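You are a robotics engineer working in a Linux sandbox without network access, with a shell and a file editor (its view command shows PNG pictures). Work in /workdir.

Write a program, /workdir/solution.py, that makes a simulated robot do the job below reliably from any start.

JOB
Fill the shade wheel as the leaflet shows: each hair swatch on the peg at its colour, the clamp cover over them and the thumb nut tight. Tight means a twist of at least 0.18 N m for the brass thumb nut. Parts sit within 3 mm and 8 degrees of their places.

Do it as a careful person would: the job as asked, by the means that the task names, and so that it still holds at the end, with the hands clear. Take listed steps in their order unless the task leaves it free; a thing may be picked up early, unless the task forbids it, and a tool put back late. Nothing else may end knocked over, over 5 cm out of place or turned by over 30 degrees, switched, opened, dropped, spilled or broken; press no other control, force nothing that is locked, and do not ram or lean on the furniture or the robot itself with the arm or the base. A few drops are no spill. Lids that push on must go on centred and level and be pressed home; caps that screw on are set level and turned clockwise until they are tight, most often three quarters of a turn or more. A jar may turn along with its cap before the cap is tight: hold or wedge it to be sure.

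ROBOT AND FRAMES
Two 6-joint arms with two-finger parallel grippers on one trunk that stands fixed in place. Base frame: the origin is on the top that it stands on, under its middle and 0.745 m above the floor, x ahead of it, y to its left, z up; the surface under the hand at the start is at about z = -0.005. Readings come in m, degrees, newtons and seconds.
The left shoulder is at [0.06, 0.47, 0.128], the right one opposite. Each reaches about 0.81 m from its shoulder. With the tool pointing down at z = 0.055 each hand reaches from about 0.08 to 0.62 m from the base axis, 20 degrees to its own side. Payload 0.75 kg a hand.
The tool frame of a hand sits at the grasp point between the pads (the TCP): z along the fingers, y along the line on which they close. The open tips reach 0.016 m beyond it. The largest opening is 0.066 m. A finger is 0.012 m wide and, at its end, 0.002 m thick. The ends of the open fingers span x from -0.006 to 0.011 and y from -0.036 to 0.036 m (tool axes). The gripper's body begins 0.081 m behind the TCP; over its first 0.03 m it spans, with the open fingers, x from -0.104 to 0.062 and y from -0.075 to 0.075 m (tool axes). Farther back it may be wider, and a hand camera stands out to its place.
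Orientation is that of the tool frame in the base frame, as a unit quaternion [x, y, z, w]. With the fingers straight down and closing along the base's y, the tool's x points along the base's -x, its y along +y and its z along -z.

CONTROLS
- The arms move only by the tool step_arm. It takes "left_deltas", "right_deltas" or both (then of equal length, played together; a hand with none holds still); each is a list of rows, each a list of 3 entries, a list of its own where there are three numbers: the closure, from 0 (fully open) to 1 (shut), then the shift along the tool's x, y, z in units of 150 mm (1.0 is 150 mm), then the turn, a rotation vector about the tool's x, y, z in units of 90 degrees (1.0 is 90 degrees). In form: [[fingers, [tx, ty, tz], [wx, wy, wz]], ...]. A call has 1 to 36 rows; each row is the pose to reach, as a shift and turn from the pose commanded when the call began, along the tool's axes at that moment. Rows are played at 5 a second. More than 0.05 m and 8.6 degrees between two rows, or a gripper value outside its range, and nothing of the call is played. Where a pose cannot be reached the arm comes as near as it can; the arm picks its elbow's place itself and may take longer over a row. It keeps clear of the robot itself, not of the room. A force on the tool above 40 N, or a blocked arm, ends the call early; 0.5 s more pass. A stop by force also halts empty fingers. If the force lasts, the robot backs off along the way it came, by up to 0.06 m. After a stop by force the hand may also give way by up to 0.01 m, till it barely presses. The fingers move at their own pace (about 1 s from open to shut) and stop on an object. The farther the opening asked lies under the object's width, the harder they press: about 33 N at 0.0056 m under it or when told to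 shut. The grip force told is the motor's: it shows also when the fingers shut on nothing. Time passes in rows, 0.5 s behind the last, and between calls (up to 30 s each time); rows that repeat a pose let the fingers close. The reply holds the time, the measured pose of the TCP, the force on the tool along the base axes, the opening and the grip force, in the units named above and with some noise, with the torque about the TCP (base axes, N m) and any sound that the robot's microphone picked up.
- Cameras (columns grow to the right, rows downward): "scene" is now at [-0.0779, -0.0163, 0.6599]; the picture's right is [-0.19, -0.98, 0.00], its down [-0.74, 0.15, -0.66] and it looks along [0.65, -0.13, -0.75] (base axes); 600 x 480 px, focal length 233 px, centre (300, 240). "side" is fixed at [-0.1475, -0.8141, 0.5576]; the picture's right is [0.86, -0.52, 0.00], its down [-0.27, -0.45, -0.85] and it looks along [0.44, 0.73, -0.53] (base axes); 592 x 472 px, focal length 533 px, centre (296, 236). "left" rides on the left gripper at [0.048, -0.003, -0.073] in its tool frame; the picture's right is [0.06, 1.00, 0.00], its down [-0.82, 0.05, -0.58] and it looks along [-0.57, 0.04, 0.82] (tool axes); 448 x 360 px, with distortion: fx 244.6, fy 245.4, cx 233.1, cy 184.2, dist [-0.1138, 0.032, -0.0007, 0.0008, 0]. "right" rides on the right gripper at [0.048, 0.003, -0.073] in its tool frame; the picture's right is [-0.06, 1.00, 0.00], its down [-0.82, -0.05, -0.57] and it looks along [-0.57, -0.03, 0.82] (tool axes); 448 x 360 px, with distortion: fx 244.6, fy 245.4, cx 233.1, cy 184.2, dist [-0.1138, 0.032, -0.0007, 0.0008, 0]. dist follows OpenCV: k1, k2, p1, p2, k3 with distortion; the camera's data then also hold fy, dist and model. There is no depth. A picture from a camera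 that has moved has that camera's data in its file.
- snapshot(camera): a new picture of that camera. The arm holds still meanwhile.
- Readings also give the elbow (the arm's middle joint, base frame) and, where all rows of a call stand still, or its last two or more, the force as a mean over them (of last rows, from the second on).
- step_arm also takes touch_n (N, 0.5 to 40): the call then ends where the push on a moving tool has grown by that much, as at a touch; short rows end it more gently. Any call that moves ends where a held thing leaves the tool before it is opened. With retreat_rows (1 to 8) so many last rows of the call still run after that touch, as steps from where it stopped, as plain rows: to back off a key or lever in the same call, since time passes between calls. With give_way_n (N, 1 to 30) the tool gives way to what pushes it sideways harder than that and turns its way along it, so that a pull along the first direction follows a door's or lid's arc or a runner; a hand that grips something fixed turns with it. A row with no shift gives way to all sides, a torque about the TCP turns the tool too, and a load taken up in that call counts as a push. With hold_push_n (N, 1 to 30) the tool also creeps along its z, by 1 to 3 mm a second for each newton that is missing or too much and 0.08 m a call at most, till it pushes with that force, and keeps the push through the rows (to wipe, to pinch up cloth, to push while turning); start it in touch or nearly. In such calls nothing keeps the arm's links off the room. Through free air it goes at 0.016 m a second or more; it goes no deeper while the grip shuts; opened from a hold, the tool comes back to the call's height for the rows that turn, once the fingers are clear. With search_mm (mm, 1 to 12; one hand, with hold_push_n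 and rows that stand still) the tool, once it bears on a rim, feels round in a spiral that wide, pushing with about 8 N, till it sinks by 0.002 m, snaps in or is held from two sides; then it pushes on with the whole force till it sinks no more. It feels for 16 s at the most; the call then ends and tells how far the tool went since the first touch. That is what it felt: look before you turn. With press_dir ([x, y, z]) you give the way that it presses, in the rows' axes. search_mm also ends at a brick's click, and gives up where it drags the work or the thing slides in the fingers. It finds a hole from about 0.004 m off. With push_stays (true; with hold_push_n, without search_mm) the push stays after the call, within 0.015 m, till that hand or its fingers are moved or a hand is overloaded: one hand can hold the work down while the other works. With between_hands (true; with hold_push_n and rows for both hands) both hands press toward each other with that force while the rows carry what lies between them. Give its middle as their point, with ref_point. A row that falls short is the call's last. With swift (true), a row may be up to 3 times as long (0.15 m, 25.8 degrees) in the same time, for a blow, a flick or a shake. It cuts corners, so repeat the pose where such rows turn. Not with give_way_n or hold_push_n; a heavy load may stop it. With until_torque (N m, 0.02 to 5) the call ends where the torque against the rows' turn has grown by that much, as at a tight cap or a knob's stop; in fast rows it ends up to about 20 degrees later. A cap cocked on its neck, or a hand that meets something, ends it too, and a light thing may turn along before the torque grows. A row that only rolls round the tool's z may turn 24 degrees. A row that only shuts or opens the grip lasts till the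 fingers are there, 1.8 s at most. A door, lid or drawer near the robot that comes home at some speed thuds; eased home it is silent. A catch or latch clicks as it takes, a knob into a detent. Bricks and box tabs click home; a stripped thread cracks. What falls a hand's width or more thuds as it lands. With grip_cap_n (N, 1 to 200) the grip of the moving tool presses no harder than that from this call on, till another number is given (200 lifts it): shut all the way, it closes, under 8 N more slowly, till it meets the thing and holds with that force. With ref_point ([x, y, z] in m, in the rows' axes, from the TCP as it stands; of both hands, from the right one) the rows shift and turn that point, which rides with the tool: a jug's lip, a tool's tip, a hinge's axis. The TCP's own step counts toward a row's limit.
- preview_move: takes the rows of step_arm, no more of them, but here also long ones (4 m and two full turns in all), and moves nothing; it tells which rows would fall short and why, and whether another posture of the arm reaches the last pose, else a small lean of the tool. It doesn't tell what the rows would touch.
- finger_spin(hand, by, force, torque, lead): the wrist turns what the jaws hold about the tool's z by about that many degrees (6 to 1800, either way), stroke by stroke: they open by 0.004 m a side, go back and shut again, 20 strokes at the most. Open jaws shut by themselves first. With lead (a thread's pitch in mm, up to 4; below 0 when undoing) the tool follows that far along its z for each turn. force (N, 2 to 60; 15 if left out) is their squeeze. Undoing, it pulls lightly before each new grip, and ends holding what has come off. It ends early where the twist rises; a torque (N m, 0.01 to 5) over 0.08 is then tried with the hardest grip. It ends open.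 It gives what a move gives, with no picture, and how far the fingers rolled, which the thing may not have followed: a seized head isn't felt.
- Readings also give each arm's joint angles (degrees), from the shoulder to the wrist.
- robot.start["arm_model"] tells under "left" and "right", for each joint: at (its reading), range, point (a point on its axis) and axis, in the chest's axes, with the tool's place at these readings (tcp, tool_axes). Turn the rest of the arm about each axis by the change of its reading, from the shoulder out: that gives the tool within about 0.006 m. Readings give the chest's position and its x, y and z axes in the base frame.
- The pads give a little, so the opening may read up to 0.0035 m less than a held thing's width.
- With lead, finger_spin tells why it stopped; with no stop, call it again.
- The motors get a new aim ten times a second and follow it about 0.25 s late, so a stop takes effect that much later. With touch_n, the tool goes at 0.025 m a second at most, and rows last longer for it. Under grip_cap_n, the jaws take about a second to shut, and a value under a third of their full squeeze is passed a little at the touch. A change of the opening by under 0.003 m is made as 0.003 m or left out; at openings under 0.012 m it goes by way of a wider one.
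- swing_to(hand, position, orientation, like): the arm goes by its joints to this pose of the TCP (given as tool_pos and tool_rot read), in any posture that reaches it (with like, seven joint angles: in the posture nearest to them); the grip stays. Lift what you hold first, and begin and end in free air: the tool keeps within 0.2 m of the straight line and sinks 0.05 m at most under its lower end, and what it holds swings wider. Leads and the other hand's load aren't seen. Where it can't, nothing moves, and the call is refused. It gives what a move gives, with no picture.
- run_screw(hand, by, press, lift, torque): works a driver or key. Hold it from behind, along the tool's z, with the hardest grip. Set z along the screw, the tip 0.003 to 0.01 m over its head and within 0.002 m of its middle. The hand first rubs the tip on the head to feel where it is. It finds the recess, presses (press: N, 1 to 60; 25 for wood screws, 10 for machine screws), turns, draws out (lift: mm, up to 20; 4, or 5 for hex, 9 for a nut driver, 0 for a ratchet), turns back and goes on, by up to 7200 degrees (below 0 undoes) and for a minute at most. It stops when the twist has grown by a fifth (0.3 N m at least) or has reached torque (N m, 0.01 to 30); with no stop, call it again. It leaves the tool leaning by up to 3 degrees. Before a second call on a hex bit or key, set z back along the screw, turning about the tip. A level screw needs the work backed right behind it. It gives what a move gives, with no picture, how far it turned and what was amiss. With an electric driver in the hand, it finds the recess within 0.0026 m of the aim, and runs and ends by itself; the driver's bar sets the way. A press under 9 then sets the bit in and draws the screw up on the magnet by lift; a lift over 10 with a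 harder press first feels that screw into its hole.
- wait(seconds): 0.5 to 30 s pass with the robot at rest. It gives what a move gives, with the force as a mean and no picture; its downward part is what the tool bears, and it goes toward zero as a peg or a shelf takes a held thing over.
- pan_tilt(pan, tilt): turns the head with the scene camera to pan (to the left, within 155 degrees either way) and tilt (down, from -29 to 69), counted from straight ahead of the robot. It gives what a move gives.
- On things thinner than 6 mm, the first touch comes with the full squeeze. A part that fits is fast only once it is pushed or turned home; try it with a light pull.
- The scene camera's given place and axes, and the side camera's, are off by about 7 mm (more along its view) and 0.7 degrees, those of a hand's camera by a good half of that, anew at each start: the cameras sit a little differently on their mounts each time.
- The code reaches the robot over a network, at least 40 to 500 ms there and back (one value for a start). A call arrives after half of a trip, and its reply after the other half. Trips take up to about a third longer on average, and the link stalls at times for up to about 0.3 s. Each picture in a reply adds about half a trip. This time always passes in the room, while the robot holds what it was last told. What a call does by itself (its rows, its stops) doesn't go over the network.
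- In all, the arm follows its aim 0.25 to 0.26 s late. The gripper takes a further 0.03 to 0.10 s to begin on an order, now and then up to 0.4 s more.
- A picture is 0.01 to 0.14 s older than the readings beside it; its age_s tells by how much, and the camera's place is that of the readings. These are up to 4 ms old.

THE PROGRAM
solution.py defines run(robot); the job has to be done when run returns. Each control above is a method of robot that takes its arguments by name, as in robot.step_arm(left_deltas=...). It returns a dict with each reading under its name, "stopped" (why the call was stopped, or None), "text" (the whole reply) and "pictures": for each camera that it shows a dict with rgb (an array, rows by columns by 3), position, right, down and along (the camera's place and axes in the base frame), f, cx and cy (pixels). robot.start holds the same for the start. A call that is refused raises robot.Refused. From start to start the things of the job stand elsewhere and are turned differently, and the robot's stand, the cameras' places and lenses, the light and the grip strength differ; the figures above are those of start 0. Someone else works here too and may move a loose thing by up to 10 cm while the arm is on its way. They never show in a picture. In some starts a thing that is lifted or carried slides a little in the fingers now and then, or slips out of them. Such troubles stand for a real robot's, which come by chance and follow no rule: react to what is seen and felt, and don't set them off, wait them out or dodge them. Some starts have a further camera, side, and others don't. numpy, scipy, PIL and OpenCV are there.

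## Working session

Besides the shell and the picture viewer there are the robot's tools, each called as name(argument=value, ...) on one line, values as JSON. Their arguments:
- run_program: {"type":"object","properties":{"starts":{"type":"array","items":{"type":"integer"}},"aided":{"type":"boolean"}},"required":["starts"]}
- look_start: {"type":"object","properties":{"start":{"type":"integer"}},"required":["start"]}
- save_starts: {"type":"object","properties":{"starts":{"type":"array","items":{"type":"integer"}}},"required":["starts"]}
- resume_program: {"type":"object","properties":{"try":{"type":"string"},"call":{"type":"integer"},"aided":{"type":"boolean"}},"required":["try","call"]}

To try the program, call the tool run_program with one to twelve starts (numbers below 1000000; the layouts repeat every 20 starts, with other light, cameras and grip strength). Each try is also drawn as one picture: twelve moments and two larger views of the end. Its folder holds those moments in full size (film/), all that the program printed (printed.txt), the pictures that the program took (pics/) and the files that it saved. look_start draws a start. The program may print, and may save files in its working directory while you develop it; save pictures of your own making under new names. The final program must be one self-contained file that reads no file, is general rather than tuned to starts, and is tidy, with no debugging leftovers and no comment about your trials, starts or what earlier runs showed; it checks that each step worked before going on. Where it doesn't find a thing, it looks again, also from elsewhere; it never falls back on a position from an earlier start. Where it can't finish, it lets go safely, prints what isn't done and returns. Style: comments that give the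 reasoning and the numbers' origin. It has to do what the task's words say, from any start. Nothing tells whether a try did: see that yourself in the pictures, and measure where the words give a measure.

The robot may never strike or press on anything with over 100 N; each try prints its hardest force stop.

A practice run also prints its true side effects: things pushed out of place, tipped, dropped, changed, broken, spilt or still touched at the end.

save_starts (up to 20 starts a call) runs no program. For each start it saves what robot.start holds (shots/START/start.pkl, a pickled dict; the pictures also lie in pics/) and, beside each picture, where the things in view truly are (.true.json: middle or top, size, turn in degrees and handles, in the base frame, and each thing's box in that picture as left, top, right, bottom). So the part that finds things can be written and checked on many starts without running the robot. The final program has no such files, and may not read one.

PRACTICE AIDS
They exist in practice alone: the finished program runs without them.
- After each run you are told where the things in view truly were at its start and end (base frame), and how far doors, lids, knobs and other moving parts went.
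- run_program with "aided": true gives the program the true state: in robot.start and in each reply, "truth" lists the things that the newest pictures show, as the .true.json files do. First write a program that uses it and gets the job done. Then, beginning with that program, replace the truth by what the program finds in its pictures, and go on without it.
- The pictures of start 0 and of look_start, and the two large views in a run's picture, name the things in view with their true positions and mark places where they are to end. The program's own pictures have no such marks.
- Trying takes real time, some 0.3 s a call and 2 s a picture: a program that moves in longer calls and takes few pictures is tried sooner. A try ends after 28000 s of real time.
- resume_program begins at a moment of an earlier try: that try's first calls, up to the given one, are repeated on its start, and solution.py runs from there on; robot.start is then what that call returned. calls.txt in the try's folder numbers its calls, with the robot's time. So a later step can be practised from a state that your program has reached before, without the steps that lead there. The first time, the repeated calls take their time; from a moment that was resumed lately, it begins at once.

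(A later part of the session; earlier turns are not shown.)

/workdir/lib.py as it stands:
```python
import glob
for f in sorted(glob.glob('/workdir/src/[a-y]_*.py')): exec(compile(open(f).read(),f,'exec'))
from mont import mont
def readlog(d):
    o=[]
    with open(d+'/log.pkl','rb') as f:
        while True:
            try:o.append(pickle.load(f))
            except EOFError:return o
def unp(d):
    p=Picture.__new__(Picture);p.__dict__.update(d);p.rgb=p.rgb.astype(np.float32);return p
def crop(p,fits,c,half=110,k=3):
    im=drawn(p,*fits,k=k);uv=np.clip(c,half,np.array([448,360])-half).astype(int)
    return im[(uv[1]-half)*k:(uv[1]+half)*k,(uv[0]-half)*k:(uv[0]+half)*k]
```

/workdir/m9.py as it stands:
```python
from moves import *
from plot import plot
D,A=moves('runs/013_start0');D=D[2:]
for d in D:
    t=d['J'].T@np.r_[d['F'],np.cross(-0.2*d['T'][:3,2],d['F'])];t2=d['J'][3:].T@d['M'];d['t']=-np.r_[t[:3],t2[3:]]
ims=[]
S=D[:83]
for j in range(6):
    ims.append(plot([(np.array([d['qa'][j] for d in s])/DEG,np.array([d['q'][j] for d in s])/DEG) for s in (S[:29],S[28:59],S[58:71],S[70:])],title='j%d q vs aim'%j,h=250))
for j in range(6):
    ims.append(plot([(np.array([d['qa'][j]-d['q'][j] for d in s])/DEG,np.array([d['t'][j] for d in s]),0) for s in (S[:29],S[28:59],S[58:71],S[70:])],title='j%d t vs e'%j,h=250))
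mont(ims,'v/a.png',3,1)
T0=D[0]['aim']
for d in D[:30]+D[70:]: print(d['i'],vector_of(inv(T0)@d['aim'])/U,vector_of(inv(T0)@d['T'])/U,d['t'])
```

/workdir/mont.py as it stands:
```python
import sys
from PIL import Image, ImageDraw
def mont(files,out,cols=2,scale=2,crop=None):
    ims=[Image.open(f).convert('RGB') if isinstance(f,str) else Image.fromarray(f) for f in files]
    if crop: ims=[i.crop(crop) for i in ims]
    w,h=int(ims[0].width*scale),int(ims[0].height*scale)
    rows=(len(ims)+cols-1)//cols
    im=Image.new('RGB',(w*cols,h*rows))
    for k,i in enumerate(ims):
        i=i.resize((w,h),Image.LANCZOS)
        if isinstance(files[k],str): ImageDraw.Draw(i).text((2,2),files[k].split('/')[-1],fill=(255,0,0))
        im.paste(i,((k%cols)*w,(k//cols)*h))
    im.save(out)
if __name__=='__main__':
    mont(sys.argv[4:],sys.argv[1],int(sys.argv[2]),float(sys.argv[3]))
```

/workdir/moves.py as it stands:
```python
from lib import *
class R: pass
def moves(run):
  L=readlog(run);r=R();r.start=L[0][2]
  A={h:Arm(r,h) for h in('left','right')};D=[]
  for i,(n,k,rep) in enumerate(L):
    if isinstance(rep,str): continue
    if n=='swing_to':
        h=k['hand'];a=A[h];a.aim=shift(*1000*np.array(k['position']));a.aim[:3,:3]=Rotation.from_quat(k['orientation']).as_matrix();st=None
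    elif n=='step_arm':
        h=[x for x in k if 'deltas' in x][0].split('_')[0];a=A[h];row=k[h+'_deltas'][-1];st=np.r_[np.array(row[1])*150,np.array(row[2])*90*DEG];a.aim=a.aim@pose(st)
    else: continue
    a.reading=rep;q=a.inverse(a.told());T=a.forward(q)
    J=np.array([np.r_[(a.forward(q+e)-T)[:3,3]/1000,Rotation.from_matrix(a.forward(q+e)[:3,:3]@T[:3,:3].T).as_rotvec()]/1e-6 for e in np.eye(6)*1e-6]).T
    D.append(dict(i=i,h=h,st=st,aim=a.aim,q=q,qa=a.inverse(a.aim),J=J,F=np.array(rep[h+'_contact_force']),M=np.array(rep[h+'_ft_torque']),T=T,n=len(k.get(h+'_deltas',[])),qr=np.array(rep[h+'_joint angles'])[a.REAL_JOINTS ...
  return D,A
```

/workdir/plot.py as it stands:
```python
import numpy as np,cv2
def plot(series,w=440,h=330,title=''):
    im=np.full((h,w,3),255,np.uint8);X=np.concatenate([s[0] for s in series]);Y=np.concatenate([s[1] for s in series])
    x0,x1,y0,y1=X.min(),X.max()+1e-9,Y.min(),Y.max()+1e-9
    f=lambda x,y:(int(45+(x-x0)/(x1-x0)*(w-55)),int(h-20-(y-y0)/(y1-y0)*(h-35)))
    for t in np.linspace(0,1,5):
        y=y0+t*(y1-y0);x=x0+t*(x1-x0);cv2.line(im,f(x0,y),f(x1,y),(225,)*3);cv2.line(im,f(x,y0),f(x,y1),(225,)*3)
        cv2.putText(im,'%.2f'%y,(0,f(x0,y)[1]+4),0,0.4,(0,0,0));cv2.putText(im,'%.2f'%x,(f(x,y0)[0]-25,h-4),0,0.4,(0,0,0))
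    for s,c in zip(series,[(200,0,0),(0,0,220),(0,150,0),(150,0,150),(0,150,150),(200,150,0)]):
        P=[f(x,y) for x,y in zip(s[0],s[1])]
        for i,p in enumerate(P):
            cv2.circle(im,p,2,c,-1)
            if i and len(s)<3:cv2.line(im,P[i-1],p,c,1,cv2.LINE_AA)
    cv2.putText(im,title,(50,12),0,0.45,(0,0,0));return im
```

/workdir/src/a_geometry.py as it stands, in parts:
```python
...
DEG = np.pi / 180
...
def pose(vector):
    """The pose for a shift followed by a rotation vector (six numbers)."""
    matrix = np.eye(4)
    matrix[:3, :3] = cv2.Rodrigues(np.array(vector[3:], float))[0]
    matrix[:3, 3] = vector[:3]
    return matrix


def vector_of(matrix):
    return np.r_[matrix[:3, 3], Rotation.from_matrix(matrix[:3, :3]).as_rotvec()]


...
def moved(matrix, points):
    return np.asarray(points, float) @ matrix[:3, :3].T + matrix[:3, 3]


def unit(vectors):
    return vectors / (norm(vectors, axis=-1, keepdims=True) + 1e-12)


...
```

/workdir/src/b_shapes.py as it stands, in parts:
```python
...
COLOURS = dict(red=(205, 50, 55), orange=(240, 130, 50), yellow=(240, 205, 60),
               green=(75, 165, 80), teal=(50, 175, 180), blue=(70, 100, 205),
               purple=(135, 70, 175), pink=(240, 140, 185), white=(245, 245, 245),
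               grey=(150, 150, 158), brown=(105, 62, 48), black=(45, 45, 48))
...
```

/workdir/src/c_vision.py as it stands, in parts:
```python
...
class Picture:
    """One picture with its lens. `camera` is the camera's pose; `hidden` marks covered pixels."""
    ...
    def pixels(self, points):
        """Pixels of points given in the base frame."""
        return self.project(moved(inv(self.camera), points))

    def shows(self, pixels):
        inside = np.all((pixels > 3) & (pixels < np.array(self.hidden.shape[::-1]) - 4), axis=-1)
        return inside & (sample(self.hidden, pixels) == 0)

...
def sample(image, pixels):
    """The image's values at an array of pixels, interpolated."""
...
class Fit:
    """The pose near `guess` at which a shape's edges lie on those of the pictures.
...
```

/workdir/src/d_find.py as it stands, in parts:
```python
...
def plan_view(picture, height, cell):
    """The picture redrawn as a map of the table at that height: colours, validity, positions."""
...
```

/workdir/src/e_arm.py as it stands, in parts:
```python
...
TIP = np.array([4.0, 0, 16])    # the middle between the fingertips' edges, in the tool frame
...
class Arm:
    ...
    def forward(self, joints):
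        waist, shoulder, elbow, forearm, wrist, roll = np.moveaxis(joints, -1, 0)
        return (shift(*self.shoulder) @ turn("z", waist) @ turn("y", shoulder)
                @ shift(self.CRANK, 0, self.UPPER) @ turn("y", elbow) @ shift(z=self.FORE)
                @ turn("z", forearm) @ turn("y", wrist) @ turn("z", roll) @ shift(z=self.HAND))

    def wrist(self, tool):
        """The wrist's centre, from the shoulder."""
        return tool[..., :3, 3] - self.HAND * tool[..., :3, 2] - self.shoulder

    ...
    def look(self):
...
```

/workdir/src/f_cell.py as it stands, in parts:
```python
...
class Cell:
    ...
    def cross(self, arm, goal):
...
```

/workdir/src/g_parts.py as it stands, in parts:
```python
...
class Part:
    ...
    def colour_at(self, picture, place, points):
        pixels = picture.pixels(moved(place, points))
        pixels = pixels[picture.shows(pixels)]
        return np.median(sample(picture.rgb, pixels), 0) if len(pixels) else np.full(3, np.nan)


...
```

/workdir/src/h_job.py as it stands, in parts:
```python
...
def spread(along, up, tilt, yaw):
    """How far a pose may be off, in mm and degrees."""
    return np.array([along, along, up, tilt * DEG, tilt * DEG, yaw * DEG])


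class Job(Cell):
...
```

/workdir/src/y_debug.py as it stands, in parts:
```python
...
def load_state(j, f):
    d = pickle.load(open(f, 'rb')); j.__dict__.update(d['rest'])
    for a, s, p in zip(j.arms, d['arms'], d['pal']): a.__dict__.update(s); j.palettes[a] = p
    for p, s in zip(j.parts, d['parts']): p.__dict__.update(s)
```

```bash
cd /workdir && sed -i 's/012_/013_/; $d' m9.py && cat >> m9.py <<'EOF'
T0=D[0]['aim']
for d in D[:30]+D[70:]: print(d['i'],vector_of(inv(T0)@d['aim'])/U,vector_of(inv(T0)@d['T'])/U,d['t'])
EOF
python3 m9.py
```

```text
3 [ 0.00  0.00  0.00  0.00 -0.00  0.00] [ 2.59  0.14  5.73 -0.44  0.73  0.70] [ 0.13  1.81 -1.94  0.08  0.32 -0.05]
4 [ 0.00 -0.00  0.00  0.00 -0.00  0.00] [ 1.88  0.41  5.75 -0.55  0.50  0.35] [ 0.15  1.85 -1.88 -0.01  0.28 -0.01]
5 [ 0.00 -0.00  0.00  0.00 -0.00  0.00] [ 1.18  0.39  5.75 -0.67  0.39  0.34] [ 0.20  1.90 -0.93  0.00  0.25 -0.05]
6 [ 0.00 -0.00  0.00  0.00 -0.00  0.00] [ 1.29  0.44  6.86 -0.78  0.49  0.69] [ 0.19  2.23 -1.89 -0.04  0.36 -0.02]
7 [ 0.00 -0.00  0.00  0.00 -0.00  0.00] [ 0.79  0.32  6.76 -0.78  0.50  0.23] [-0.25  1.86  1.11  0.13 -0.32 -0.02]
8 [ 0.00 -0.00  0.00  0.00 -0.00  0.00] [ 0.79  0.32  6.76 -0.78  0.50  0.46] [ 0.18  1.39 -0.68 -0.05  0.32 -0.04]
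9 [ 0.00 -0.00  0.00  0.00 -0.00  0.00] [ 1.07  0.83  6.78 -0.90  0.61  0.46] [ 0.21  1.42 -1.42 -0.06  0.29 -0.05]
10 [-0.31  0.18  0.11 -0.04 -0.01 -0.03] [ 1.08  0.63  6.77 -0.90  0.61  0.35] [ 0.18  2.34  0.01  0.13 -0.29 -0.05]
11 [-0.62  0.37  0.22 -0.08 -0.01 -0.06] [ 0.57  0.66  5.77 -0.90  0.50  0.12] [ 0.22  1.91  0.08  0.13 -0.30 -0.07]
12 [-0.93  0.55  0.33 -0.13 -0.02 -0.09] [ 0.38  0.46  5.76 -0.90  0.50  0.23] [ 0.26  1.71 -1.09 -0.08  0.20 -0.05]
13 [-1.23  0.73  0.44 -0.17 -0.03 -0.13] [ 0.38  0.46  5.76 -0.90  0.49  0.46] [ 0.42  1.84 -1.09 -0.08  0.20 -0.08]
14 [-1.54  0.92  0.54 -0.21 -0.04 -0.16] [-0.03  0.75  5.68 -0.90  0.49  0.58] [ 0.20  1.73  0.54 -0.04 -0.07 -0.06]
15 [-1.85  1.10  0.65 -0.25 -0.04 -0.19] [-0.14  0.84  5.69 -0.90  0.50  0.23] [ 0.47  2.89 -0.73 -0.13  0.25 -0.00]
16 [-2.16  1.28  0.76 -0.29 -0.05 -0.22] [-0.55  1.13  5.71 -0.90  0.50  0.23] [ 0.15  2.15 -0.67 -0.11  0.15  0.00]
17 [-2.47  1.47  0.87 -0.33 -0.06 -0.25] [-1.26  1.60  5.84 -0.90  0.50  0.12] [ 0.07  1.95 -1.03 -0.08  0.20 -0.02]
18 [-2.77  1.65  0.98 -0.38 -0.06 -0.28] [-1.37  1.69  5.84 -0.90  0.50  0.12] [-0.21  1.94 -1.12 -0.09  0.24 -0.03]
19 [-3.08  1.84  1.09 -0.42 -0.07 -0.31] [-1.88  1.88  5.76 -0.90  0.50  0.12] [ 0.35  1.72  1.23 -0.05 -0.36 -0.02]
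20 [-3.39  2.02  1.20 -0.46 -0.08 -0.34] [-2.09  2.54  6.49 -1.01  0.39  0.00] [-0.02  1.43 -1.29  0.10  0.35 -0.02]
21 [-3.69  2.21  1.30 -0.50 -0.08 -0.38] [-2.39  2.51  6.89 -1.13  0.39  0.00] [-0.16  2.26  0.53  0.14 -0.32 -0.03]
22 [-4.00  2.39  1.41 -0.54 -0.09 -0.41] [-2.39  2.51  6.89 -1.01  0.38  0.23] [ 0.10  1.63  0.44 -0.07 -0.09 -0.07]
23 [-4.31  2.58  1.52 -0.59 -0.10 -0.44] [-2.49  2.50  6.89 -1.01  0.38  0.23] [ 0.12  1.66 -1.14 -0.07  0.19 -0.06]
24 [-4.61  2.77  1.63 -0.63 -0.10 -0.47] [-2.59  2.60  7.00 -1.01  0.38  0.23] [-0.17  1.24  1.39 -0.07 -0.23 -0.05]
25 [-4.92  2.95  1.74 -0.67 -0.11 -0.50] [-2.92  3.38  7.04 -1.13  0.39 -0.11] [ 0.13  1.37 -1.90 -0.08  0.34 -0.02]
26 [-5.23  3.14  1.85 -0.71 -0.12 -0.53] [-3.70  2.95  7.13 -1.01  0.16 -0.12] [ 0.56  1.41  1.60  0.11 -0.32 -0.06]
27 [-5.53  3.33  1.96 -0.75 -0.12 -0.57] [-4.12  3.53  7.16 -1.35  0.16 -0.12] [-0.06  1.74 -1.10 -0.10  0.21 -0.01]
28 [-5.84  3.51  2.06 -0.80 -0.13 -0.60] [-3.94  4.04  7.18 -1.47  0.27  0.00] [ 0.42  1.48 -2.14 -0.10  0.33 -0.05]
29 [-6.14  3.70  2.17 -0.84 -0.14 -0.63] [-3.36  4.64  7.61 -1.58  0.38  0.12] [ 0.49  1.46 -1.97 -0.09  0.30 -0.06]
30 [-6.45  3.89  2.28 -0.88 -0.14 -0.66] [-4.36  4.70  7.72 -1.58  0.38 -0.22] [ 0.02  1.99 -0.26  0.14 -0.32 -0.00]
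31 [-6.75  4.08  2.39 -0.92 -0.15 -0.69] [-5.23  3.96  7.89 -1.58  0.27 -0.23] [ 0.37  1.67  1.11  0.11 -0.31 -0.05]
32 [-5.53  3.33  1.96 -0.75 -0.12 -0.57] [-5.32  3.53  8.37 -1.47  0.27 -0.34] [-0.41  1.27  1.81  0.10 -0.33 -0.08]
73 [-12.83   7.89   4.54  -1.76  -0.28  -1.33] [-9.63  9.87 10.83 -2.28  0.49 -0.56] [-0.19  1.64 -2.07  0.14  0.33 -0.05]
74 [-12.32   7.57   4.37  -1.69  -0.27  -1.27] [-10.41   9.18  10.00  -2.27   0.27  -0.80] [-0.06  1.94 -1.37  0.01  0.18 -0.04]
75 [-11.82   7.25   4.19  -1.62  -0.26  -1.22] [-11.09   8.55  10.18  -2.16   0.28  -0.91] [-0.17  1.72 -2.10  0.01  0.33 -0.01]
76 [-11.31   6.93   4.01  -1.55  -0.25  -1.17] [-11.18   8.45  10.17  -2.27   0.27  -0.80] [-0.30  1.75 -0.05 -0.00 -0.02 -0.04]
77 [-10.81   6.61   3.83  -1.48  -0.24  -1.11] [-10.67   8.06  10.15  -2.27   0.27  -0.91] [-0.03  1.59 -0.05  0.03 -0.08 -0.06]
78 [-10.30   6.29   3.65  -1.41  -0.23  -1.06] [-10.64   7.25  10.51  -1.93   0.28  -0.80] [-0.35  1.49  1.51  0.01 -0.30 -0.07]
79 [-9.80  5.97  3.47 -1.34 -0.22 -1.01] [-10.25   7.56  10.52  -2.16   0.16  -0.80] [-0.26  0.99 -1.21  0.05  0.27 -0.01]
80 [-9.29  5.65  3.29 -1.27 -0.20 -0.95] [-10.02   6.87  10.38  -1.81   0.28  -0.68] [-0.56  0.99  0.11  0.06  0.05 -0.08]
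81 [-8.79  5.34  3.11 -1.20 -0.19 -0.90] [-9.72  6.79 10.38 -1.93  0.28 -0.80] [-0.25  1.59 -0.94  0.05  0.23 -0.05]
82 [-8.28  5.02  2.93 -1.13 -0.18 -0.85] [-9.08  5.88 10.83 -1.82  0.39 -0.68] [-0.11  0.94 -0.66  0.10  0.34 -0.07]
83 [-7.77  4.71  2.75 -1.06 -0.17 -0.80] [-8.19  6.53 12.65 -2.05  0.61 -0.45] [-0.07 -0.23 -1.55  0.09  0.32 -0.08]
84 [-7.26  4.39  2.57 -0.99 -0.16 -0.74] [-7.26  5.76 12.71 -1.82  0.73 -0.44] [ 0.40 -0.39 -1.08 -0.12  0.38 -0.03]
85 [-6.75  4.08  2.39 -0.92 -0.15 -0.69] [-7.42  4.99 13.87 -1.70  0.62 -0.56] [ 0.07 -0.27  1.70  0.02 -0.30 -0.03]
```

```bash
cd /workdir && ls runs && cat > m10.py <<'EOF'
from moves import *
D,A=moves('runs/010_start0')
rows=[]
for d,p in zip(D[1:],D):
    if d['st'] is None or d['h']!=p['h'] or norm(d['st'][:3])<0.01: continue
    a=A[d['h']];da=d['aim'][:3,3]-p['aim'][:3,3];dT=moved(d['T'],TIP)-moved(p['T'],TIP)
    if da[2]>10 or norm(d['st'][3:])>1e-6: continue
    r=unit(a.wrist(d['T'])*(1,1,0));B=np.array([r,np.cross(Z,r),Z])
    t=d['J'].T@np.r_[d['F'],np.cross(-0.2*d['T'][:3,2],d['F'])];t2=d['J'][3:].T@d['M'];t=-np.r_[t[:3],t2[3:]]
    if t[1]>3.6 or t[2]>3.2: continue
    rows.append(np.r_[d['i'],norm(a.wrist(d['T'])),d['T'][2,3],B@da,B@(dT-da)])
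rows=np.array(rows)
for lo,hi in((-20,-9),(-9,-5),(-5,-3),(-3,5)):
  for l2,h2 in ((0,400),(400,530),(530,620)):
    s=rows[(rows[:,5]>lo)&(rows[:,5]<=hi)&(rows[:,1]>l2)&(rows[:,1]<=h2)]
    if len(s):print(lo,hi,'reach',l2,len(s),'cmd rms',np.sqrt((s[:,3:5]**2).mean(0)),'err mean',s[:,6:].mean(0),'sd',s[:,6:].std(0),'max',abs(s[:,6:]).max(0))
def sim(x,pr=False):
    dd=np.array([x[0],x[1],x[2],x[3],x[4],0.17])*DEG;g=x[5];out=[];c={h:np.zeros(6) for h in A};last={}
    for d in D:
        h=d['h'];a=A[h];p=last.get(h);last[h]=d
        if p is None: continue
        pred=np.clip(p['q'],d['qa']-c[h]-dd,d['qa']-c[h]+dd)
        if d['i'] in rows[:,0]:
            r=unit(a.wrist(d['T'])*(1,1,0));B=np.array([r,np.cross(Z,r),Z]);out.append(B@(moved(d['T'],TIP)-moved(a.forward(pred),TIP)))
        lag=d['qa']-d['q'];m=d['q']-p['q']
        new=np.where(abs(m)>0.12*DEG,lag-dd*np.sign(m),np.clip(c[h],lag-dd,lag+dd))
        c[h]=c[h]+(new-c[h])*(1 if abs(m).max()>5*DEG else g)
    return np.array(out)
for x in ([0,0,0,0,0,1],[.17,1.25,.45,.18,.2,1],[.17,1.25,.45,.18,.2,.5],[.12,1.25,.3,.1,.1,.5],[.12,1.25,.45,.05,.1,.3]): o=sim(x);print(x,o.mean(0),o.std(0),abs(o).max(0))
from scipy.optimize import minimize
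r=minimize(lambda x:np.mean(abs(sim(x)*(1,1,.5))**1.5),[.15,1.2,.4,.1,.15,.6],method='Powell',options=dict(maxfev=500));o=sim(r.x);print(r.x,o.mean(0),o.std(0),abs(o).max(0))
EOF
python3 m10.py
```

```text
002_start6
003_start0
004_start0
005_start0
006_start0
006_start7
007_start7
008_start7
009_start0
009_start3
010_start0
011_start0
012_start0
013_start0
-20 -9 reach 0 8 cmd rms [0.67 0.62] err mean [0.14 0.12 0.24] sd [0.29 0.33 0.42] max [0.71 0.78 0.98]
-20 -9 reach 400 2 cmd rms [0.35 0.61] err mean [ 0.01 -0.28 -0.69] sd [0.76 0.47 0.27] max [0.78 0.75 0.96]
-20 -9 reach 530 1 cmd rms [0.49 0.33] err mean [ 0.50 -0.24 -0.62] sd [0.00 0.00 0.00] max [0.50 0.24 0.62]
-9 -5 reach 0 8 cmd rms [0.31 0.34] err mean [ 0.01 -0.00  0.01] sd [0.60 0.34 0.44] max [1.19 0.67 0.75]
-9 -5 reach 400 11 cmd rms [0.98 0.82] err mean [0.33 0.09 0.75] sd [0.62 0.54 1.26] max [1.95 1.57 3.99]
-9 -5 reach 530 5 cmd rms [1.43 0.72] err mean [-0.15 -0.22 -2.76] sd [0.36 0.35 4.13] max [ 0.65  0.63 10.44]
-5 -3 reach 400 10 cmd rms [0.62 0.30] err mean [0.03 0.25 0.06] sd [0.45 0.56 0.54] max [0.99 1.11 1.02]
-5 -3 reach 530 10 cmd rms [0.88 0.34] err mean [ 0.51 -0.29  1.30] sd [0.97 0.18 4.23] max [2.53 0.54 8.85]
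-3 5 reach 0 4 cmd rms [1.02 0.22] err mean [-1.02 -0.10 -0.88] sd [0.20 0.09 0.13] max [1.32 0.19 0.96]
-3 5 reach 400 24 cmd rms [0.77 0.78] err mean [-0.26  0.02 -0.47] sd [0.83 0.58 1.27] max [2.16 1.16 2.48]
-3 5 reach 530 18 cmd rms [1.01 0.43] err mean [-0.28 -0.01  0.26] sd [0.88 0.43 2.77] max [1.90 0.81 4.79]
[0, 0, 0, 0, 0, 1] [-0.08 -0.01 -0.04] [0.83 0.47 2.29] [ 2.66  1.55 10.47]
[0.17, 1.25, 0.45, 0.18, 0.2, 1] [-0.08 -0.06 -0.10] [0.66 0.34 1.20] [2.65 1.23 5.75]
[0.17, 1.25, 0.45, 0.18, 0.2, 0.5] [-0.04 -0.06 -0.03] [0.56 0.32 0.87] [1.73 0.95 3.33]
[0.12, 1.25, 0.3, 0.1, 0.1, 0.5] [-0.08 -0.02 -0.08] [0.60 0.30 1.01] [1.92 0.87 4.16]
[0.12, 1.25, 0.45, 0.05, 0.1, 0.3] [ 0.03 -0.03  0.02] [0.61 0.31 0.81] [1.69 1.23 3.19]
[0.13 8.55 0.47 0.16 0.22 0.28] [-0.00 -0.03  0.03] [0.54 0.29 0.80] [1.82 1.27 3.11]
```

```bash
cd /workdir && cat > m11.py <<'EOF'
from moves import *
for run in ('009_start0','009_start3','010_start0','007_start7','008_start7','006_start7'):
  try: D,A=moves('runs/'+run)
  except Exception as e: print(run,e);continue
  for h in A:
    S=[d for d in D if d['h']==h];out=[];n=0;out2=[]
    if len(S)<5: continue
    for d in S:
        t=d['J'].T@np.r_[d['F'],np.cross(-0.2*d['T'][:3,2],d['F'])];t2=d['J'][3:].T@d['M'];d['t']=-np.r_[t[:3],t2[3:]]
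    for j in range(6):
        r=np.array([(np.sign(d['q'][j]-p['q'][j]),(d['qa'][j]-d['q'][j])/DEG,d['t'][j]) for d,p in zip(S[1:],S) if d['st'] is None and abs(d['q'][j]-p['q'][j])>2*DEG])
        out.append((np.median(r[r[:,0]>0,1])-np.median(r[r[:,0]<0,1]))/2);out2.append((np.median(r[r[:,0]>0,2])-np.median(r[r[:,0]<0,2]))/2)
    print(run,h,len(r),np.array(out),np.array(out2))
    if run=='010_start0':
        for j in (1,2):print(sorted([(int(np.sign(d['q'][j]-p['q'][j])),int(norm(A[h].wrist(d['T'])[:2])),round(float((d['qa'][j]-d['q'][j])/DEG),1)) for d,p in zip(S[1:],S) if abs(d['q'][j]-p['q'][j])>2*DEG])[::2])
EOF
python3 m11.py 2>&1 | grep -v -i warn
```

```text
009_start0 left 18 [0.18 0.99 0.42 0.30 0.20 0.25] [0.27 2.59 1.82 0.12 0.30 0.04]
009_start0 right 19 [0.18 0.75 0.57 0.27 0.28 0.25] [0.14 1.93 2.39 0.09 0.34 0.04]
009_start3 left 18 [0.20 0.90 0.59 0.23 0.32 0.39] [0.26 2.41 2.22 0.12 0.35 0.02]
009_start3 right 18 [0.14 0.66 0.49 0.27 0.29 0.36] [0.21 1.83 2.38 0.10 0.45 0.04]
010_start0 left 21 [0.17 0.58 0.46 0.22 0.24 0.17] [0.30 2.41 1.70 0.10 0.31 0.03]
[(-1, 225, -1.1), (-1, 226, -1.4), (-1, 253, -1.6), (-1, 403, -2.1), (-1, 408, -2.3), (-1, 423, -2.3), (-1, 431, -2.3), (1, 213, 0.3), (1, 248, 0.2), (1, 272, 0.2), (1, 272, 0.3), (1, 405, -0.4), (1, 418, 0.0), (1, 423, -0.3), (1, 488, -0.2), (1, 534, -0.4), (1, 557, -0.2), (1, 572, -0.4), (1, 578, -0.9)]
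[(-1, 253, -0.7), (-1, 356, -0.9), (-1, 416, -0.6), (-1, 427, -1.1), (-1, 488, -1.0), (-1, 534, -0.7), (-1, 539, -0.7), (-1, 557, -1.0), (-1, 571, -1.6), (1, 213, -0.0), (1, 225, -0.1), (1, 226, 0.1), (1, 248, -0.0), (1, 249, 0.1), (1, 272, 0.1), (1, 403, 0.1), (1, 408, 0.2), (1, 418, 0.2), (1, 423, 0.1), (1, 431, 0.0), (1, 534, 0.7), (1, 571, -0.0), (1, 572, 0.1), (1, 578, 0.7)]
010_start0 right 25 [0.10 0.59 0.56 0.13 0.30 0.23] [0.18 1.84 2.26 0.09 0.36 0.03]
[(-1, 195, -1.1), (-1, 197, -1.1), (-1, 211, -1.0), (-1, 225, -1.1), (-1, 225, -1.0), (-1, 238, -1.2), (-1, 271, -1.3), (-1, 308, -1.5), (-1, 354, -1.7), (-1, 364, -1.9), (1, 192, 0.3), (1, 195, -0.1), (1, 209, 0.4), (1, 210, 0.3), (1, 236, 0.0), (1, 268, -0.2), (1, 302, 0.1), (1, 305, 0.0), (1, 379, -0.3), (1, 409, 0.1), (1, 429, -0.3), (1, 484, -0.2), (1, 496, -0.2)]
[(-1, 195, -0.8), (-1, 211, -1.1), (-1, 271, -1.0), (-1, 354, -0.8), (-1, 377, -0.9), (-1, 387, -1.0), (-1, 413, -1.0), (-1, 426, -1.0), (-1, 435, -1.2), (-1, 474, -1.2), (-1, 484, -1.0), (-1, 485, -0.7), (-1, 501, -1.3), (-1, 535, -1.5), (-1, 540, -1.7), (1, 192, 0.3), (1, 196, 0.4), (1, 199, 0.2), (1, 209, 0.4), (1, 225, 0.0), (1, 225, 0.1), (1, 236, 0.1), (1, 236, 0.3), (1, 268, 0.4), (1, 273, 0.3), (1, 305, 0.1), (1, 355, -0.1), (1, 379, 0.4), (1, 409, 0.1), (1, 429, 0.4), (1, 496, 0.1), (1, 534, -0.1)]
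007_start7 tuple indices must be integers or slices, not str
008_start7 tuple indices must be integers or slices, not str
006_start7 tuple indices must be integers or slices, not str
```

```bash
cd /workdir && ls runs/010_start0/dbg | tail -3 && cat m7.py && cat exp1.py && cat > m12.py <<'EOF'
from lib import *
L=readlog('runs/010_start0')
ims=[[r['pictures']['left']['rgb'] for n,k,r in L if n=='snapshot' and k['camera']=='left'][-1]]
ims+=[cv2.resize(pickle.load(open('shots/%d/start.pkl'%s,'rb'))['pictures']['scene']['rgb'],(448,360)) for s in (3,5,7,9,11)]
mont(ims,'v/a.png',3,1.1)
EOF
python3 m12.py
```

```text
0353_seated.jpg
0353_wheel.jpg
0358_part.jpg
from lib import *
parts=[Swatch(i,c) for i,c in enumerate(COLOURS)]+[Cover('cover',None),Nut('nut',None)]
for run in('009_start0','009_start3'):
    out,W,L,A,T=pickle.load(open('runs/'+run+'/data.pkl','rb'))
    for n,h,S,ps,t in out:
        if n!='survey':continue
        p=unp(ps[0]);print(run,h)
        for K,z in((Swatch,13),(Cover,6),(Nut,6)):
            t=time.time();cs=spot_outlines(p,K.shape,K.middle,W[2,3]-43+z,K.search_yaws);print(K.__name__,len(cs),'%.2fs'%(time.time()-t))
            for c in cs:
                F=Fit(K.shape,[p],c,(2,2,3,.01,.01,.04));m=[q.name for q in parts if isinstance(q,K) and q.matches(p,F.pose,A[h][2])]
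                if m or F.support>0.7:print('   ',F.pose[:3,3],'%.2f'%F.support,F.count,m,DBG['apart'][0],'%.2f'%DBG['apart'][1])
def run(robot):
    robot = Logged(robot); t0=time.time()
    c = Cell(robot); c.find_fixtures(); c.calibrate()
    print('wheel', vector_of(c.wheel) / U, robot.truth['shade wheel stand']['centre'], DBG['t'], time.time()-t0)
    for a in c.arms: print(a.offsets / DEG, vector_of(inv(a.told_mount()) @ a.mount) / U)
    data = []
    for a, sg, names in ((c.arms[1], -1, ['white hair swatch', 'grey hair swatch', 'brass thumb nut']), (c.arms[0], 1, ['yellow hair swatch', 'black hair swatch', 'clamp cover'])):
        for xy in ((310, 320 * sg),):
            data.append(('survey', a.hand, None, [c.look_at(a, np.array([*xy, c.table]), 290)], None))
        for n in names:
            t = robot.truth[n]; sw = 'swatch' in n
            S = shift(t['centre'][0] * 1000, t['centre'][1] * 1000, c.table + (13 if sw else 6)) @ turn('z', t['yaw'] * DEG if sw else sg * 60 * DEG) @ shift(-40 * sw)
            ps = []
            for i, (yaw, tilt, h, dx) in enumerate(((0, 20, 45, 60), (70, 5, 45, 10), (-70, 5, 45, 10))):
                g = S @ shift(35 * sw, 0, h + 8 * (not sw)) @ turn('z', yaw * DEG) @ shift(dx if sw else 15) @ turn('y', tilt * DEG) @ DOWN @ shift(*-TIP)
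                if not np.isfinite(c.cost(a, g)): print('skip', n, i); continue
                if not ps: c.travel(a, a.raised(g, c.table + 140))
                a.swing(g); ps.append(a.look())
            data.append((n, a.hand, S, ps, t))
    out = [(n, h, S, [p.__dict__ | dict(rgb=p.rgb.astype(np.uint8)) for p in ps], t) for n, h, S, ps, t in data]
    pickle.dump((out, c.wheel, c.leaflet, {a.hand: (a.offsets, a.mount, c.palettes[a]) for a in c.arms}, robot.truth), open('data.pkl', 'wb'))
```

View /workdir/v/a.png

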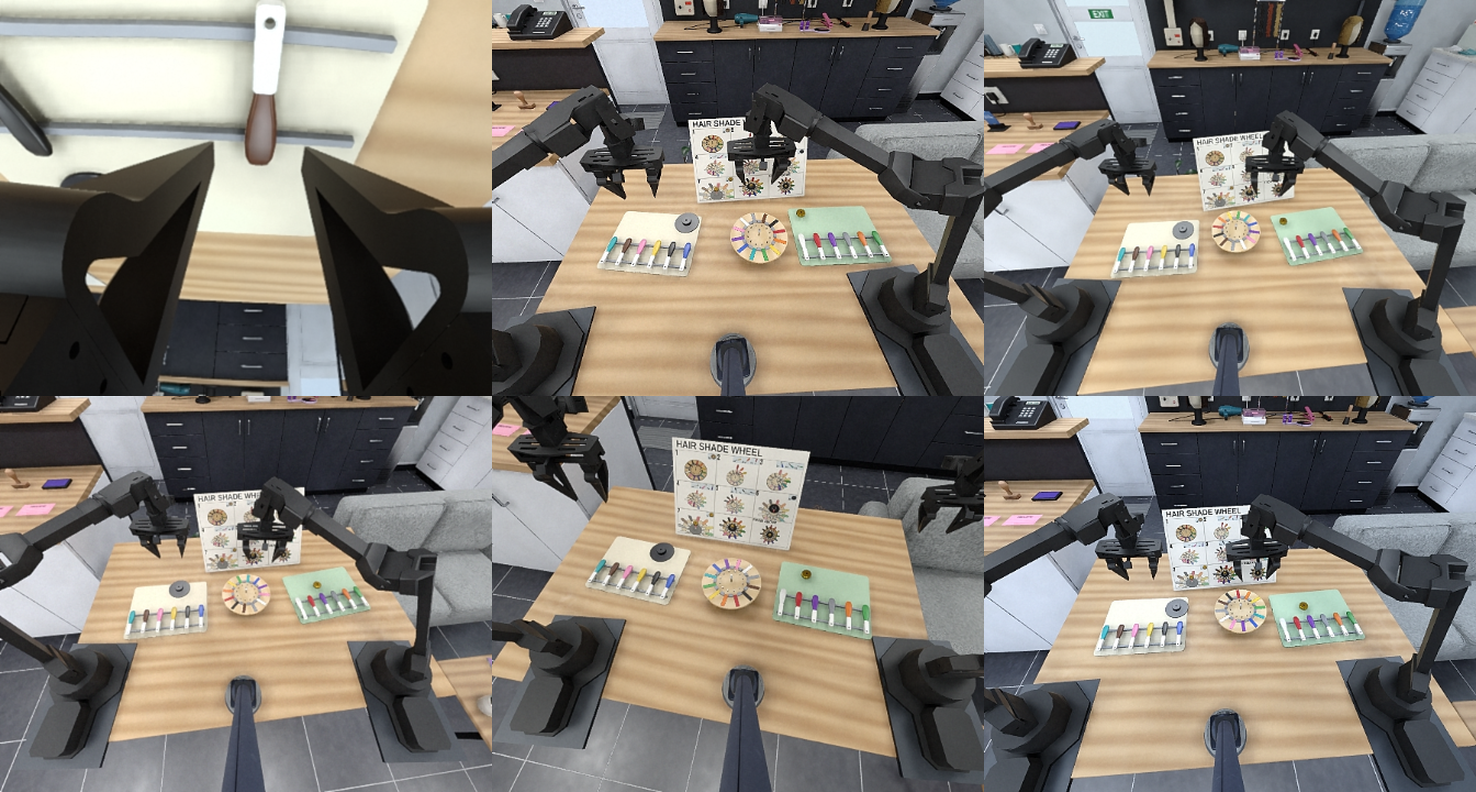

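```bash
cd /workdir && cat > col.py <<'EOF'
from lib import *
import sys
class R: pass
def collect(run):
    L=readlog(run);r=R();r.start=L[0][2];j=Job(r)
    sts=sorted(glob.glob(run+'/state*.pkl'),key=lambda s:int(s.split('state')[-1][:-4]));poses={}
    for s in sts[::-1]:
        load_state(j,s)
        for p in j.parts[:12]:
            if p.pose is not None: poses[p.index]=p.pose
    A={a.hand:a for a in j.arms};out=[];last=None
    for i,(n,k,rep) in enumerate(L):
        if isinstance(rep,str): continue
        if n!='snapshot': last=rep;continue
        if k['camera'] not in A: continue
        a=A[k['camera']];a.reading=last;r.snapshot=lambda camera:rep;p=a.look()
        for part in j.parts[:12]:
            for w,g in enumerate((poses.get(part.index),j.wheel@part.seat)):
                if g is None or not p.shows(p.pixels(moved(g,[(15,0,8),(45,0,8),(70,0,8)]))).all():continue
                f=Fit(part.shape,[p],g,spread(2,3,.5,2))
                if f.support>0.8 and f.count>25:
                    uv=p.pixels(moved(f.pose,[[(x,y*w_,7) for y in np.linspace(-1,1,9)] for x,w_ in zip(range(42,82,4),np.interp(range(42,82,4),[36,47,58,69,78],[3.3,5.5,7.1,7.7,7.3]))]))
                    out.append(dict(run=run,i=i,idx=part.index,w=w,dist=norm(p.camera[:3,3]-f.pose[:3,3]),hair=sample(p.rgb,uv),ok=p.shows(uv),tab=part.colour_at(p,f.pose,[(x,0,8) for x in range(8,30,3)]),pal=j.palettes[a]))
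    return out
if __name__=='__main__':
    for run in sys.argv[1:]: pickle.dump(collect(run),open(run+'/col.pkl','wb'))
EOF
python3 col.py runs/010_start0 && cat > col2.py <<'EOF'
from lib import *
O=sum([pickle.load(open(f,'rb')) for f in glob.glob('runs/*/col.pkl')],[]);N=list(COLOURS);print(len(O))
def hair(o,lo,hi):
    s=o['hair'][o['ok']];s=s[np.argsort(s.sum(1))];return s[int(lo*len(s)):int(hi*len(s))+1].mean(0)
for lo,hi,g,lw in((.4,.6,.6,1),(.15,.45,.6,1),(.1,.3,.6,1),(.15,.45,.4,1),(.15,.45,.6,.5),(.2,.5,.6,.5)):
    res={}
    for o in O:
        pal=o['pal'];light=np.mean(np.log((o['tab']+20)/(pal[8]+20)));ap=np.log((hair(o,lo,hi)+20)/(pal+20))-light*lw;d=norm(ap-g*ap.mean(1,keepdims=True),axis=1);i=o['idx']
        oth=d.copy();oth[i]=9;res.setdefault(i,[]).append((oth.min()-d[i],d[i],oth.argmin(),ap[i].mean()))
    print(lo,hi,g,lw,' | '.join('%s %.2f/%s'%(N[i],min(r)[0],N[min(r)[2]][:3]) for i,r in sorted(res.items())))
for i,r in sorted(res.items()):
    r=np.array(r);s=[o for o in O if o['idx']==i];h=np.array([hair(o,.2,.5) for o in s]);print(N[i],len(r),'maxd %.2f'%r[:,1].max(),np.percentile(r[:,3],[0,50,100]),s[0]['pal'].round(),h[np.argsort(h.sum(1))[[0,len(h)//2,-1]]].astype(int).tolist())
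EOF
python3 col2.py
cat > m13.py <<'EOF'
from lib import *
def bare_table(picture, height, cell=5):
    colours, seen, points = plan_view(picture, height, cell)
    tone = np.log(cv2.blur(colours, (2, 2)) + 20)
    tone -= np.median(tone[seen], 0)
    light = tone.mean(2)
    bare = seen & (abs(light) < 0.4) & (norm(tone - light[..., None], axis=2) < 0.09)
    return colours,bare
ims=[]
for s in range(0,20):
    p=Picture(pickle.load(open('shots/%d/start.pkl'%s,'rb'))['pictures']['scene']);c,b=bare_table(p,-5);c[~b]=c[~b]*.4+(0,0,150);ims.append(cv2.resize(c.astype(np.uint8)[::-1,::-1],(280,120)))
mont(ims,'v/a.png',4,1.2)
EOF
python3 m13.py
```

```text
98
0.4 0.6 0.6 1 red 0.17/bro | orange 0.09/yel | yellow 0.07/ora | green 0.16/gre | teal 0.16/blu | blue 0.14/gre | purple 0.22/pin | pink 0.01/whi | white 0.05/gre | grey 0.21/pin | brown -0.12/gre | black 0.04/gre
0.15 0.45 0.6 1 red 0.24/bro | orange 0.12/yel | yellow 0.04/ora | green 0.28/gre | teal 0.19/blu | blue 0.26/tea | purple 0.33/pin | pink 0.03/whi | white -0.08/gre | grey 0.14/bla | brown 0.13/gre | black 0.21/gre
0.1 0.3 0.6 1 red 0.26/bro | orange 0.14/yel | yellow 0.03/ora | green 0.37/gre | teal 0.20/blu | blue 0.27/tea | purple 0.35/pin | pink 0.04/whi | white -0.17/gre | grey 0.02/bla | brown 0.20/bla | black 0.28/bro
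0.15 0.45 0.4 1 red 0.21/bro | orange 0.09/yel | yellow -0.10/bro | green 0.28/gre | teal 0.14/blu | blue 0.26/tea | purple 0.35/gre | pink -0.06/whi | white -0.12/gre | grey 0.13/gre | brown 0.22/gre | black 0.11/bro
0.15 0.45 0.6 0.5 red 0.13/bro | orange 0.14/bro | yellow 0.03/ora | green 0.32/gre | teal 0.16/blu | blue 0.25/tea | purple 0.33/pin | pink 0.17/gre | white -0.18/gre | grey -0.03/bla | brown 0.13/gre | black 0.22/gre
0.2 0.5 0.6 0.5 red 0.13/bro | orange 0.14/bro | yellow 0.04/ora | green 0.31/gre | teal 0.16/blu | blue 0.23/gre | purple 0.30/pin | pink 0.17/gre | white -0.14/gre | grey 0.02/bla | brown 0.04/gre | black 0.17/gre
red 8 maxd 0.21 [-0.28 -0.09  0.02] [[238.00  75.00  81.00]
 [254.00 154.00  79.00]
 [254.00 224.00  95.00]
 [110.00 190.00 105.00]
 [ 81.00 196.00 193.00]
 [100.00 126.00 214.00]
 [161.00 101.00 192.00]
 [254.00 171.00 201.00]
 [254.00 254.00 247.00]
 [177.00 168.00 166.00]
 [134.00  83.00  60.00]
 [ 74.00  67.00  66.00]] [[133, 43, 43], [171, 70, 77], [184, 75, 83]]
orange 9 maxd 0.22 [-0.24 -0.05 -0.00] [[238.00  75.00  81.00]
 [254.00 154.00  79.00]
 [254.00 224.00  95.00]
 [110.00 190.00 105.00]
 [ 81.00 196.00 193.00]
 [100.00 126.00 214.00]
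 [161.00 101.00 192.00]
 [254.00 171.00 201.00]
 [254.00 254.00 247.00]
 [177.00 168.00 166.00]
 [134.00  83.00  60.00]
 [ 74.00  67.00  66.00]] [[179, 92, 39], [225, 120, 52], [236, 136, 85]]
yellow 2 maxd 0.50 [-0.71 -0.71 -0.71] [[208.00  68.00  80.00]
 [246.00 149.00  72.00]
 [236.00 216.00  70.00]
 [ 93.00 182.00 110.00]
 [ 72.00 187.00 198.00]
 [ 77.00 121.00 222.00]
 [141.00  87.00 207.00]
 [252.00 170.00 218.00]
 [254.00 255.00 255.00]
 [166.00 176.00 188.00]
 [116.00  78.00  56.00]
 [ 52.00  55.00  59.00]] [[101, 87, 17], [103, 89, 18], [103, 89, 18]]
green 12 maxd 0.16 [-0.23 -0.12 -0.05] [[238.00  75.00  81.00]
 [254.00 154.00  79.00]
 [254.00 224.00  95.00]
 [110.00 190.00 105.00]
 [ 81.00 196.00 193.00]
 [100.00 126.00 214.00]
 [161.00 101.00 192.00]
 [254.00 171.00 201.00]
 [254.00 254.00 247.00]
 [177.00 168.00 166.00]
 [134.00  83.00  60.00]
 [ 74.00  67.00  66.00]] [[66, 125, 63], [77, 148, 88], [88, 169, 101]]
teal 9 maxd 0.35 [-0.46 -0.15 -0.00] [[208.00  68.00  80.00]
 [246.00 149.00  72.00]
 [236.00 216.00  70.00]
 [ 93.00 182.00 110.00]
 [ 72.00 187.00 198.00]
 [ 77.00 121.00 222.00]
 [141.00  87.00 207.00]
 [252.00 170.00 218.00]
 [254.00 255.00 255.00]
 [166.00 176.00 188.00]
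 [116.00  78.00  56.00]
 [ 52.00  55.00  59.00]] [[26, 104, 110], [58, 152, 160], [72, 186, 195]]
blue 14 maxd 0.33 [-0.46 -0.09  0.07] [[208.00  68.00  80.00]
 [246.00 149.00  72.00]
 [236.00 216.00  70.00]
 [ 93.00 182.00 110.00]
 [ 72.00 187.00 198.00]
 [ 77.00 121.00 222.00]
 [141.00  87.00 207.00]
 [252.00 170.00 218.00]
 [254.00 255.00 255.00]
 [166.00 176.00 188.00]
 [116.00  78.00  56.00]
 [ 52.00  55.00  59.00]] [[34, 52, 112], [75, 108, 198], [100, 128, 211]]
purple 12 maxd 0.14 [-0.19 -0.11 -0.04] [[238.00  75.00  81.00]
 [254.00 154.00  79.00]
 [254.00 224.00  95.00]
 [110.00 190.00 105.00]
 [ 81.00 196.00 193.00]
 [100.00 126.00 214.00]
 [161.00 101.00 192.00]
 [254.00 171.00 201.00]
 [254.00 254.00 247.00]
 [177.00 168.00 166.00]
 [134.00  83.00  60.00]
 [ 74.00  67.00  66.00]] [[110, 66, 131], [133, 81, 158], [155, 90, 186]]
pink 9 maxd 0.13 [-0.19 -0.10  0.08] [[208.00  68.00  80.00]
 [246.00 149.00  72.00]
 [236.00 216.00  70.00]
 [ 93.00 182.00 110.00]
 [ 72.00 187.00 198.00]
 [ 77.00 121.00 222.00]
 [141.00  87.00 207.00]
 [252.00 170.00 218.00]
 [254.00 255.00 255.00]
 [166.00 176.00 188.00]
 [116.00  78.00  56.00]
 [ 52.00  55.00  59.00]] [[184, 118, 155], [225, 132, 161], [252, 179, 224]]
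white 11 maxd 0.21 [-0.28 -0.07 -0.03] [[208.00  68.00  80.00]
 [246.00 149.00  72.00]
 [236.00 216.00  70.00]
 [ 93.00 182.00 110.00]
 [ 72.00 187.00 198.00]
 [ 77.00 121.00 222.00]
 [141.00  87.00 207.00]
 [252.00 170.00 218.00]
 [254.00 255.00 255.00]
 [166.00 176.00 188.00]
 [116.00  78.00  56.00]
 [ 52.00  55.00  59.00]] [[179, 166, 156], [238, 222, 210], [254, 247, 233]]
grey 6 maxd 0.25 [-0.37 -0.25 -0.08] [[238.00  75.00  81.00]
 [254.00 154.00  79.00]
 [254.00 224.00  95.00]
 [110.00 190.00 105.00]
 [ 81.00 196.00 193.00]
 [100.00 126.00 214.00]
 [161.00 101.00 192.00]
 [254.00 171.00 201.00]
 [254.00 254.00 247.00]
 [177.00 168.00 166.00]
 [134.00  83.00  60.00]
 [ 74.00  67.00  66.00]] [[99, 93, 92], [136, 128, 127], [153, 144, 143]]
brown 2 maxd 0.32 [0.09 0.17 0.26] [[208.00  68.00  80.00]
 [246.00 149.00  72.00]
 [236.00 216.00  70.00]
 [ 93.00 182.00 110.00]
 [ 72.00 187.00 198.00]
 [ 77.00 121.00 222.00]
 [141.00  87.00 207.00]
 [252.00 170.00 218.00]
 [254.00 255.00 255.00]
 [166.00 176.00 188.00]
 [116.00  78.00  56.00]
 [ 52.00  55.00  59.00]] [[114, 86, 69], [125, 106, 98], [125, 106, 98]]
black 4 maxd 0.25 [0.05 0.09 0.36] [[208.00  68.00  80.00]
 [246.00 149.00  72.00]
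 [236.00 216.00  70.00]
 [ 93.00 182.00 110.00]
 [ 72.00 187.00 198.00]
 [ 77.00 121.00 222.00]
 [141.00  87.00 207.00]
 [252.00 170.00 218.00]
 [254.00 255.00 255.00]
 [166.00 176.00 188.00]
 [116.00  78.00  56.00]
 [ 52.00  55.00  59.00]] [[62, 64, 65], [82, 75, 70], [83, 87, 88]]
```

View /workdir/v/a.png

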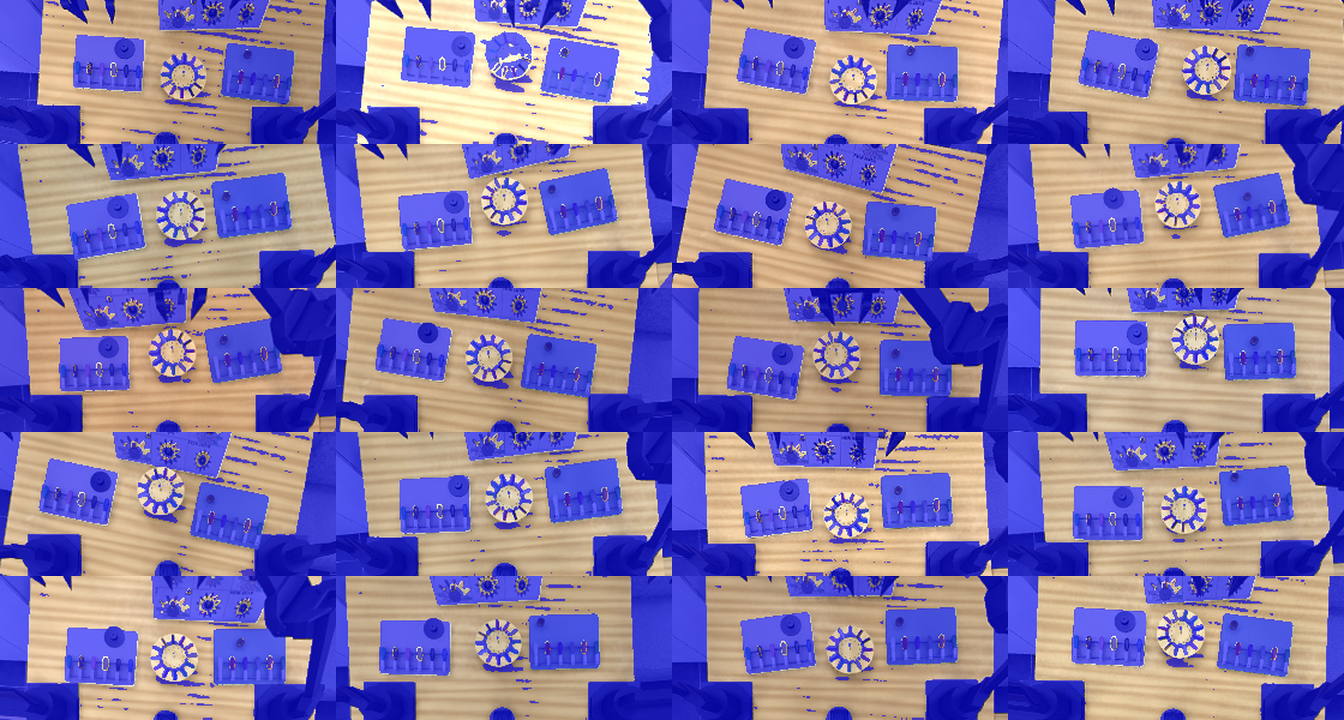

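```bash
cd /workdir && cat > col2.py <<'EOF'
from lib import *
O=sum([pickle.load(open(f,'rb')) for f in glob.glob('runs/*/col.pkl')],[]);N=list(COLOURS);print(len(O))
C=np.array(list(COLOURS.values()),float);C[8]=(245,242,232);C[9]=(140,140,142);C[10]=(105,64,42);C[11]=(40,40,40)
def hair(o,lo,hi):
    s=o['hair'][o['ok']];s=s[np.argsort(s.sum(1))];return s[int(lo*len(s)):int(hi*len(s))+1].mean(0)
sh,gl=np.mgrid[-4:3:0.2,-1:4:0.2].reshape(2,-1,1,1)
for lo,hi,sg in((.15,.45,.03),(.2,.6,.03),(.2,.6,.05)):
    res={}
    for o in O:
        tint=o['pal'][9]/o['pal'][9].mean();h=hair(o,lo,hi)/tint*255/o['tab'].mean()
        m=0.8*np.exp(0.22*sh)*(C+20*(1+gl))
        d=(np.sum(((m-h)/(sg*h.max()+1))**2,2)+(sh**2+gl**2)[...,0]).min(0);i=o['idx']
        oth=d.copy();oth[i]=999;res.setdefault(i,[]).append((oth.min()-d[i],d[i],oth.argmin(),o['dist'],o['w']))
    print(lo,hi,sg,' | '.join('%s %.1f/%s (%.0f,%d) max %.1f'%(N[i],min(r)[0],N[min(r)[2]][:3],min(r)[3],min(r)[4],max(x[1] for x in r)) for i,r in sorted(res.items())))
EOF
python3 col2.py
```

```text
98
0.15 0.45 0.03 red 39.6/ora (130,1) max 1.2 | orange 23.4/bro (122,1) max 5.7 | yellow 31.3/ora (112,1) max 13.1 | green 87.5/whi (92,1) max 2.5 | teal 90.3/blu (96,1) max 5.5 | blue 62.1/pur (126,1) max 4.9 | purple 63.9/pin (136,1) max 2.5 | pink 36.7/bro (103,0) max 13.4 | white 5.6/gre (93,1) max 1.2 | grey 1.0/whi (110,0) max 1.2 | brown 27.0/ora (296,0) max 5.3 | black 0.6/gre (285,0) max 4.2
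0.2 0.6 0.03 red 36.8/ora (127,1) max 1.7 | orange 22.2/bro (122,1) max 6.6 | yellow 34.9/ora (112,1) max 10.0 | green 78.7/whi (93,1) max 3.7 | teal 88.3/blu (96,1) max 6.7 | blue 54.7/pur (126,1) max 7.4 | purple 57.7/pin (136,1) max 4.1 | pink 35.9/bro (103,0) max 14.2 | white 6.6/gre (93,1) max 1.5 | grey 0.7/whi (110,0) max 1.3 | brown 18.9/whi (135,0) max 9.4 | black -1.2/gre (285,0) max 4.7
0.2 0.6 0.05 red 14.5/ora (127,1) max 1.4 | orange 13.0/bro (122,1) max 4.7 | yellow 13.9/ora (112,1) max 6.4 | green 31.0/whi (93,1) max 3.1 | teal 39.4/blu (96,1) max 4.2 | blue 22.1/pur (126,1) max 4.6 | purple 23.3/pin (136,1) max 2.6 | pink 14.7/whi (135,0) max 11.7 | white 4.9/gre (93,1) max 1.0 | grey 0.1/whi (92,0) max 1.2 | brown 7.4/gre (135,0) max 6.4 | black -1.5/gre (285,0) max 4.0
```

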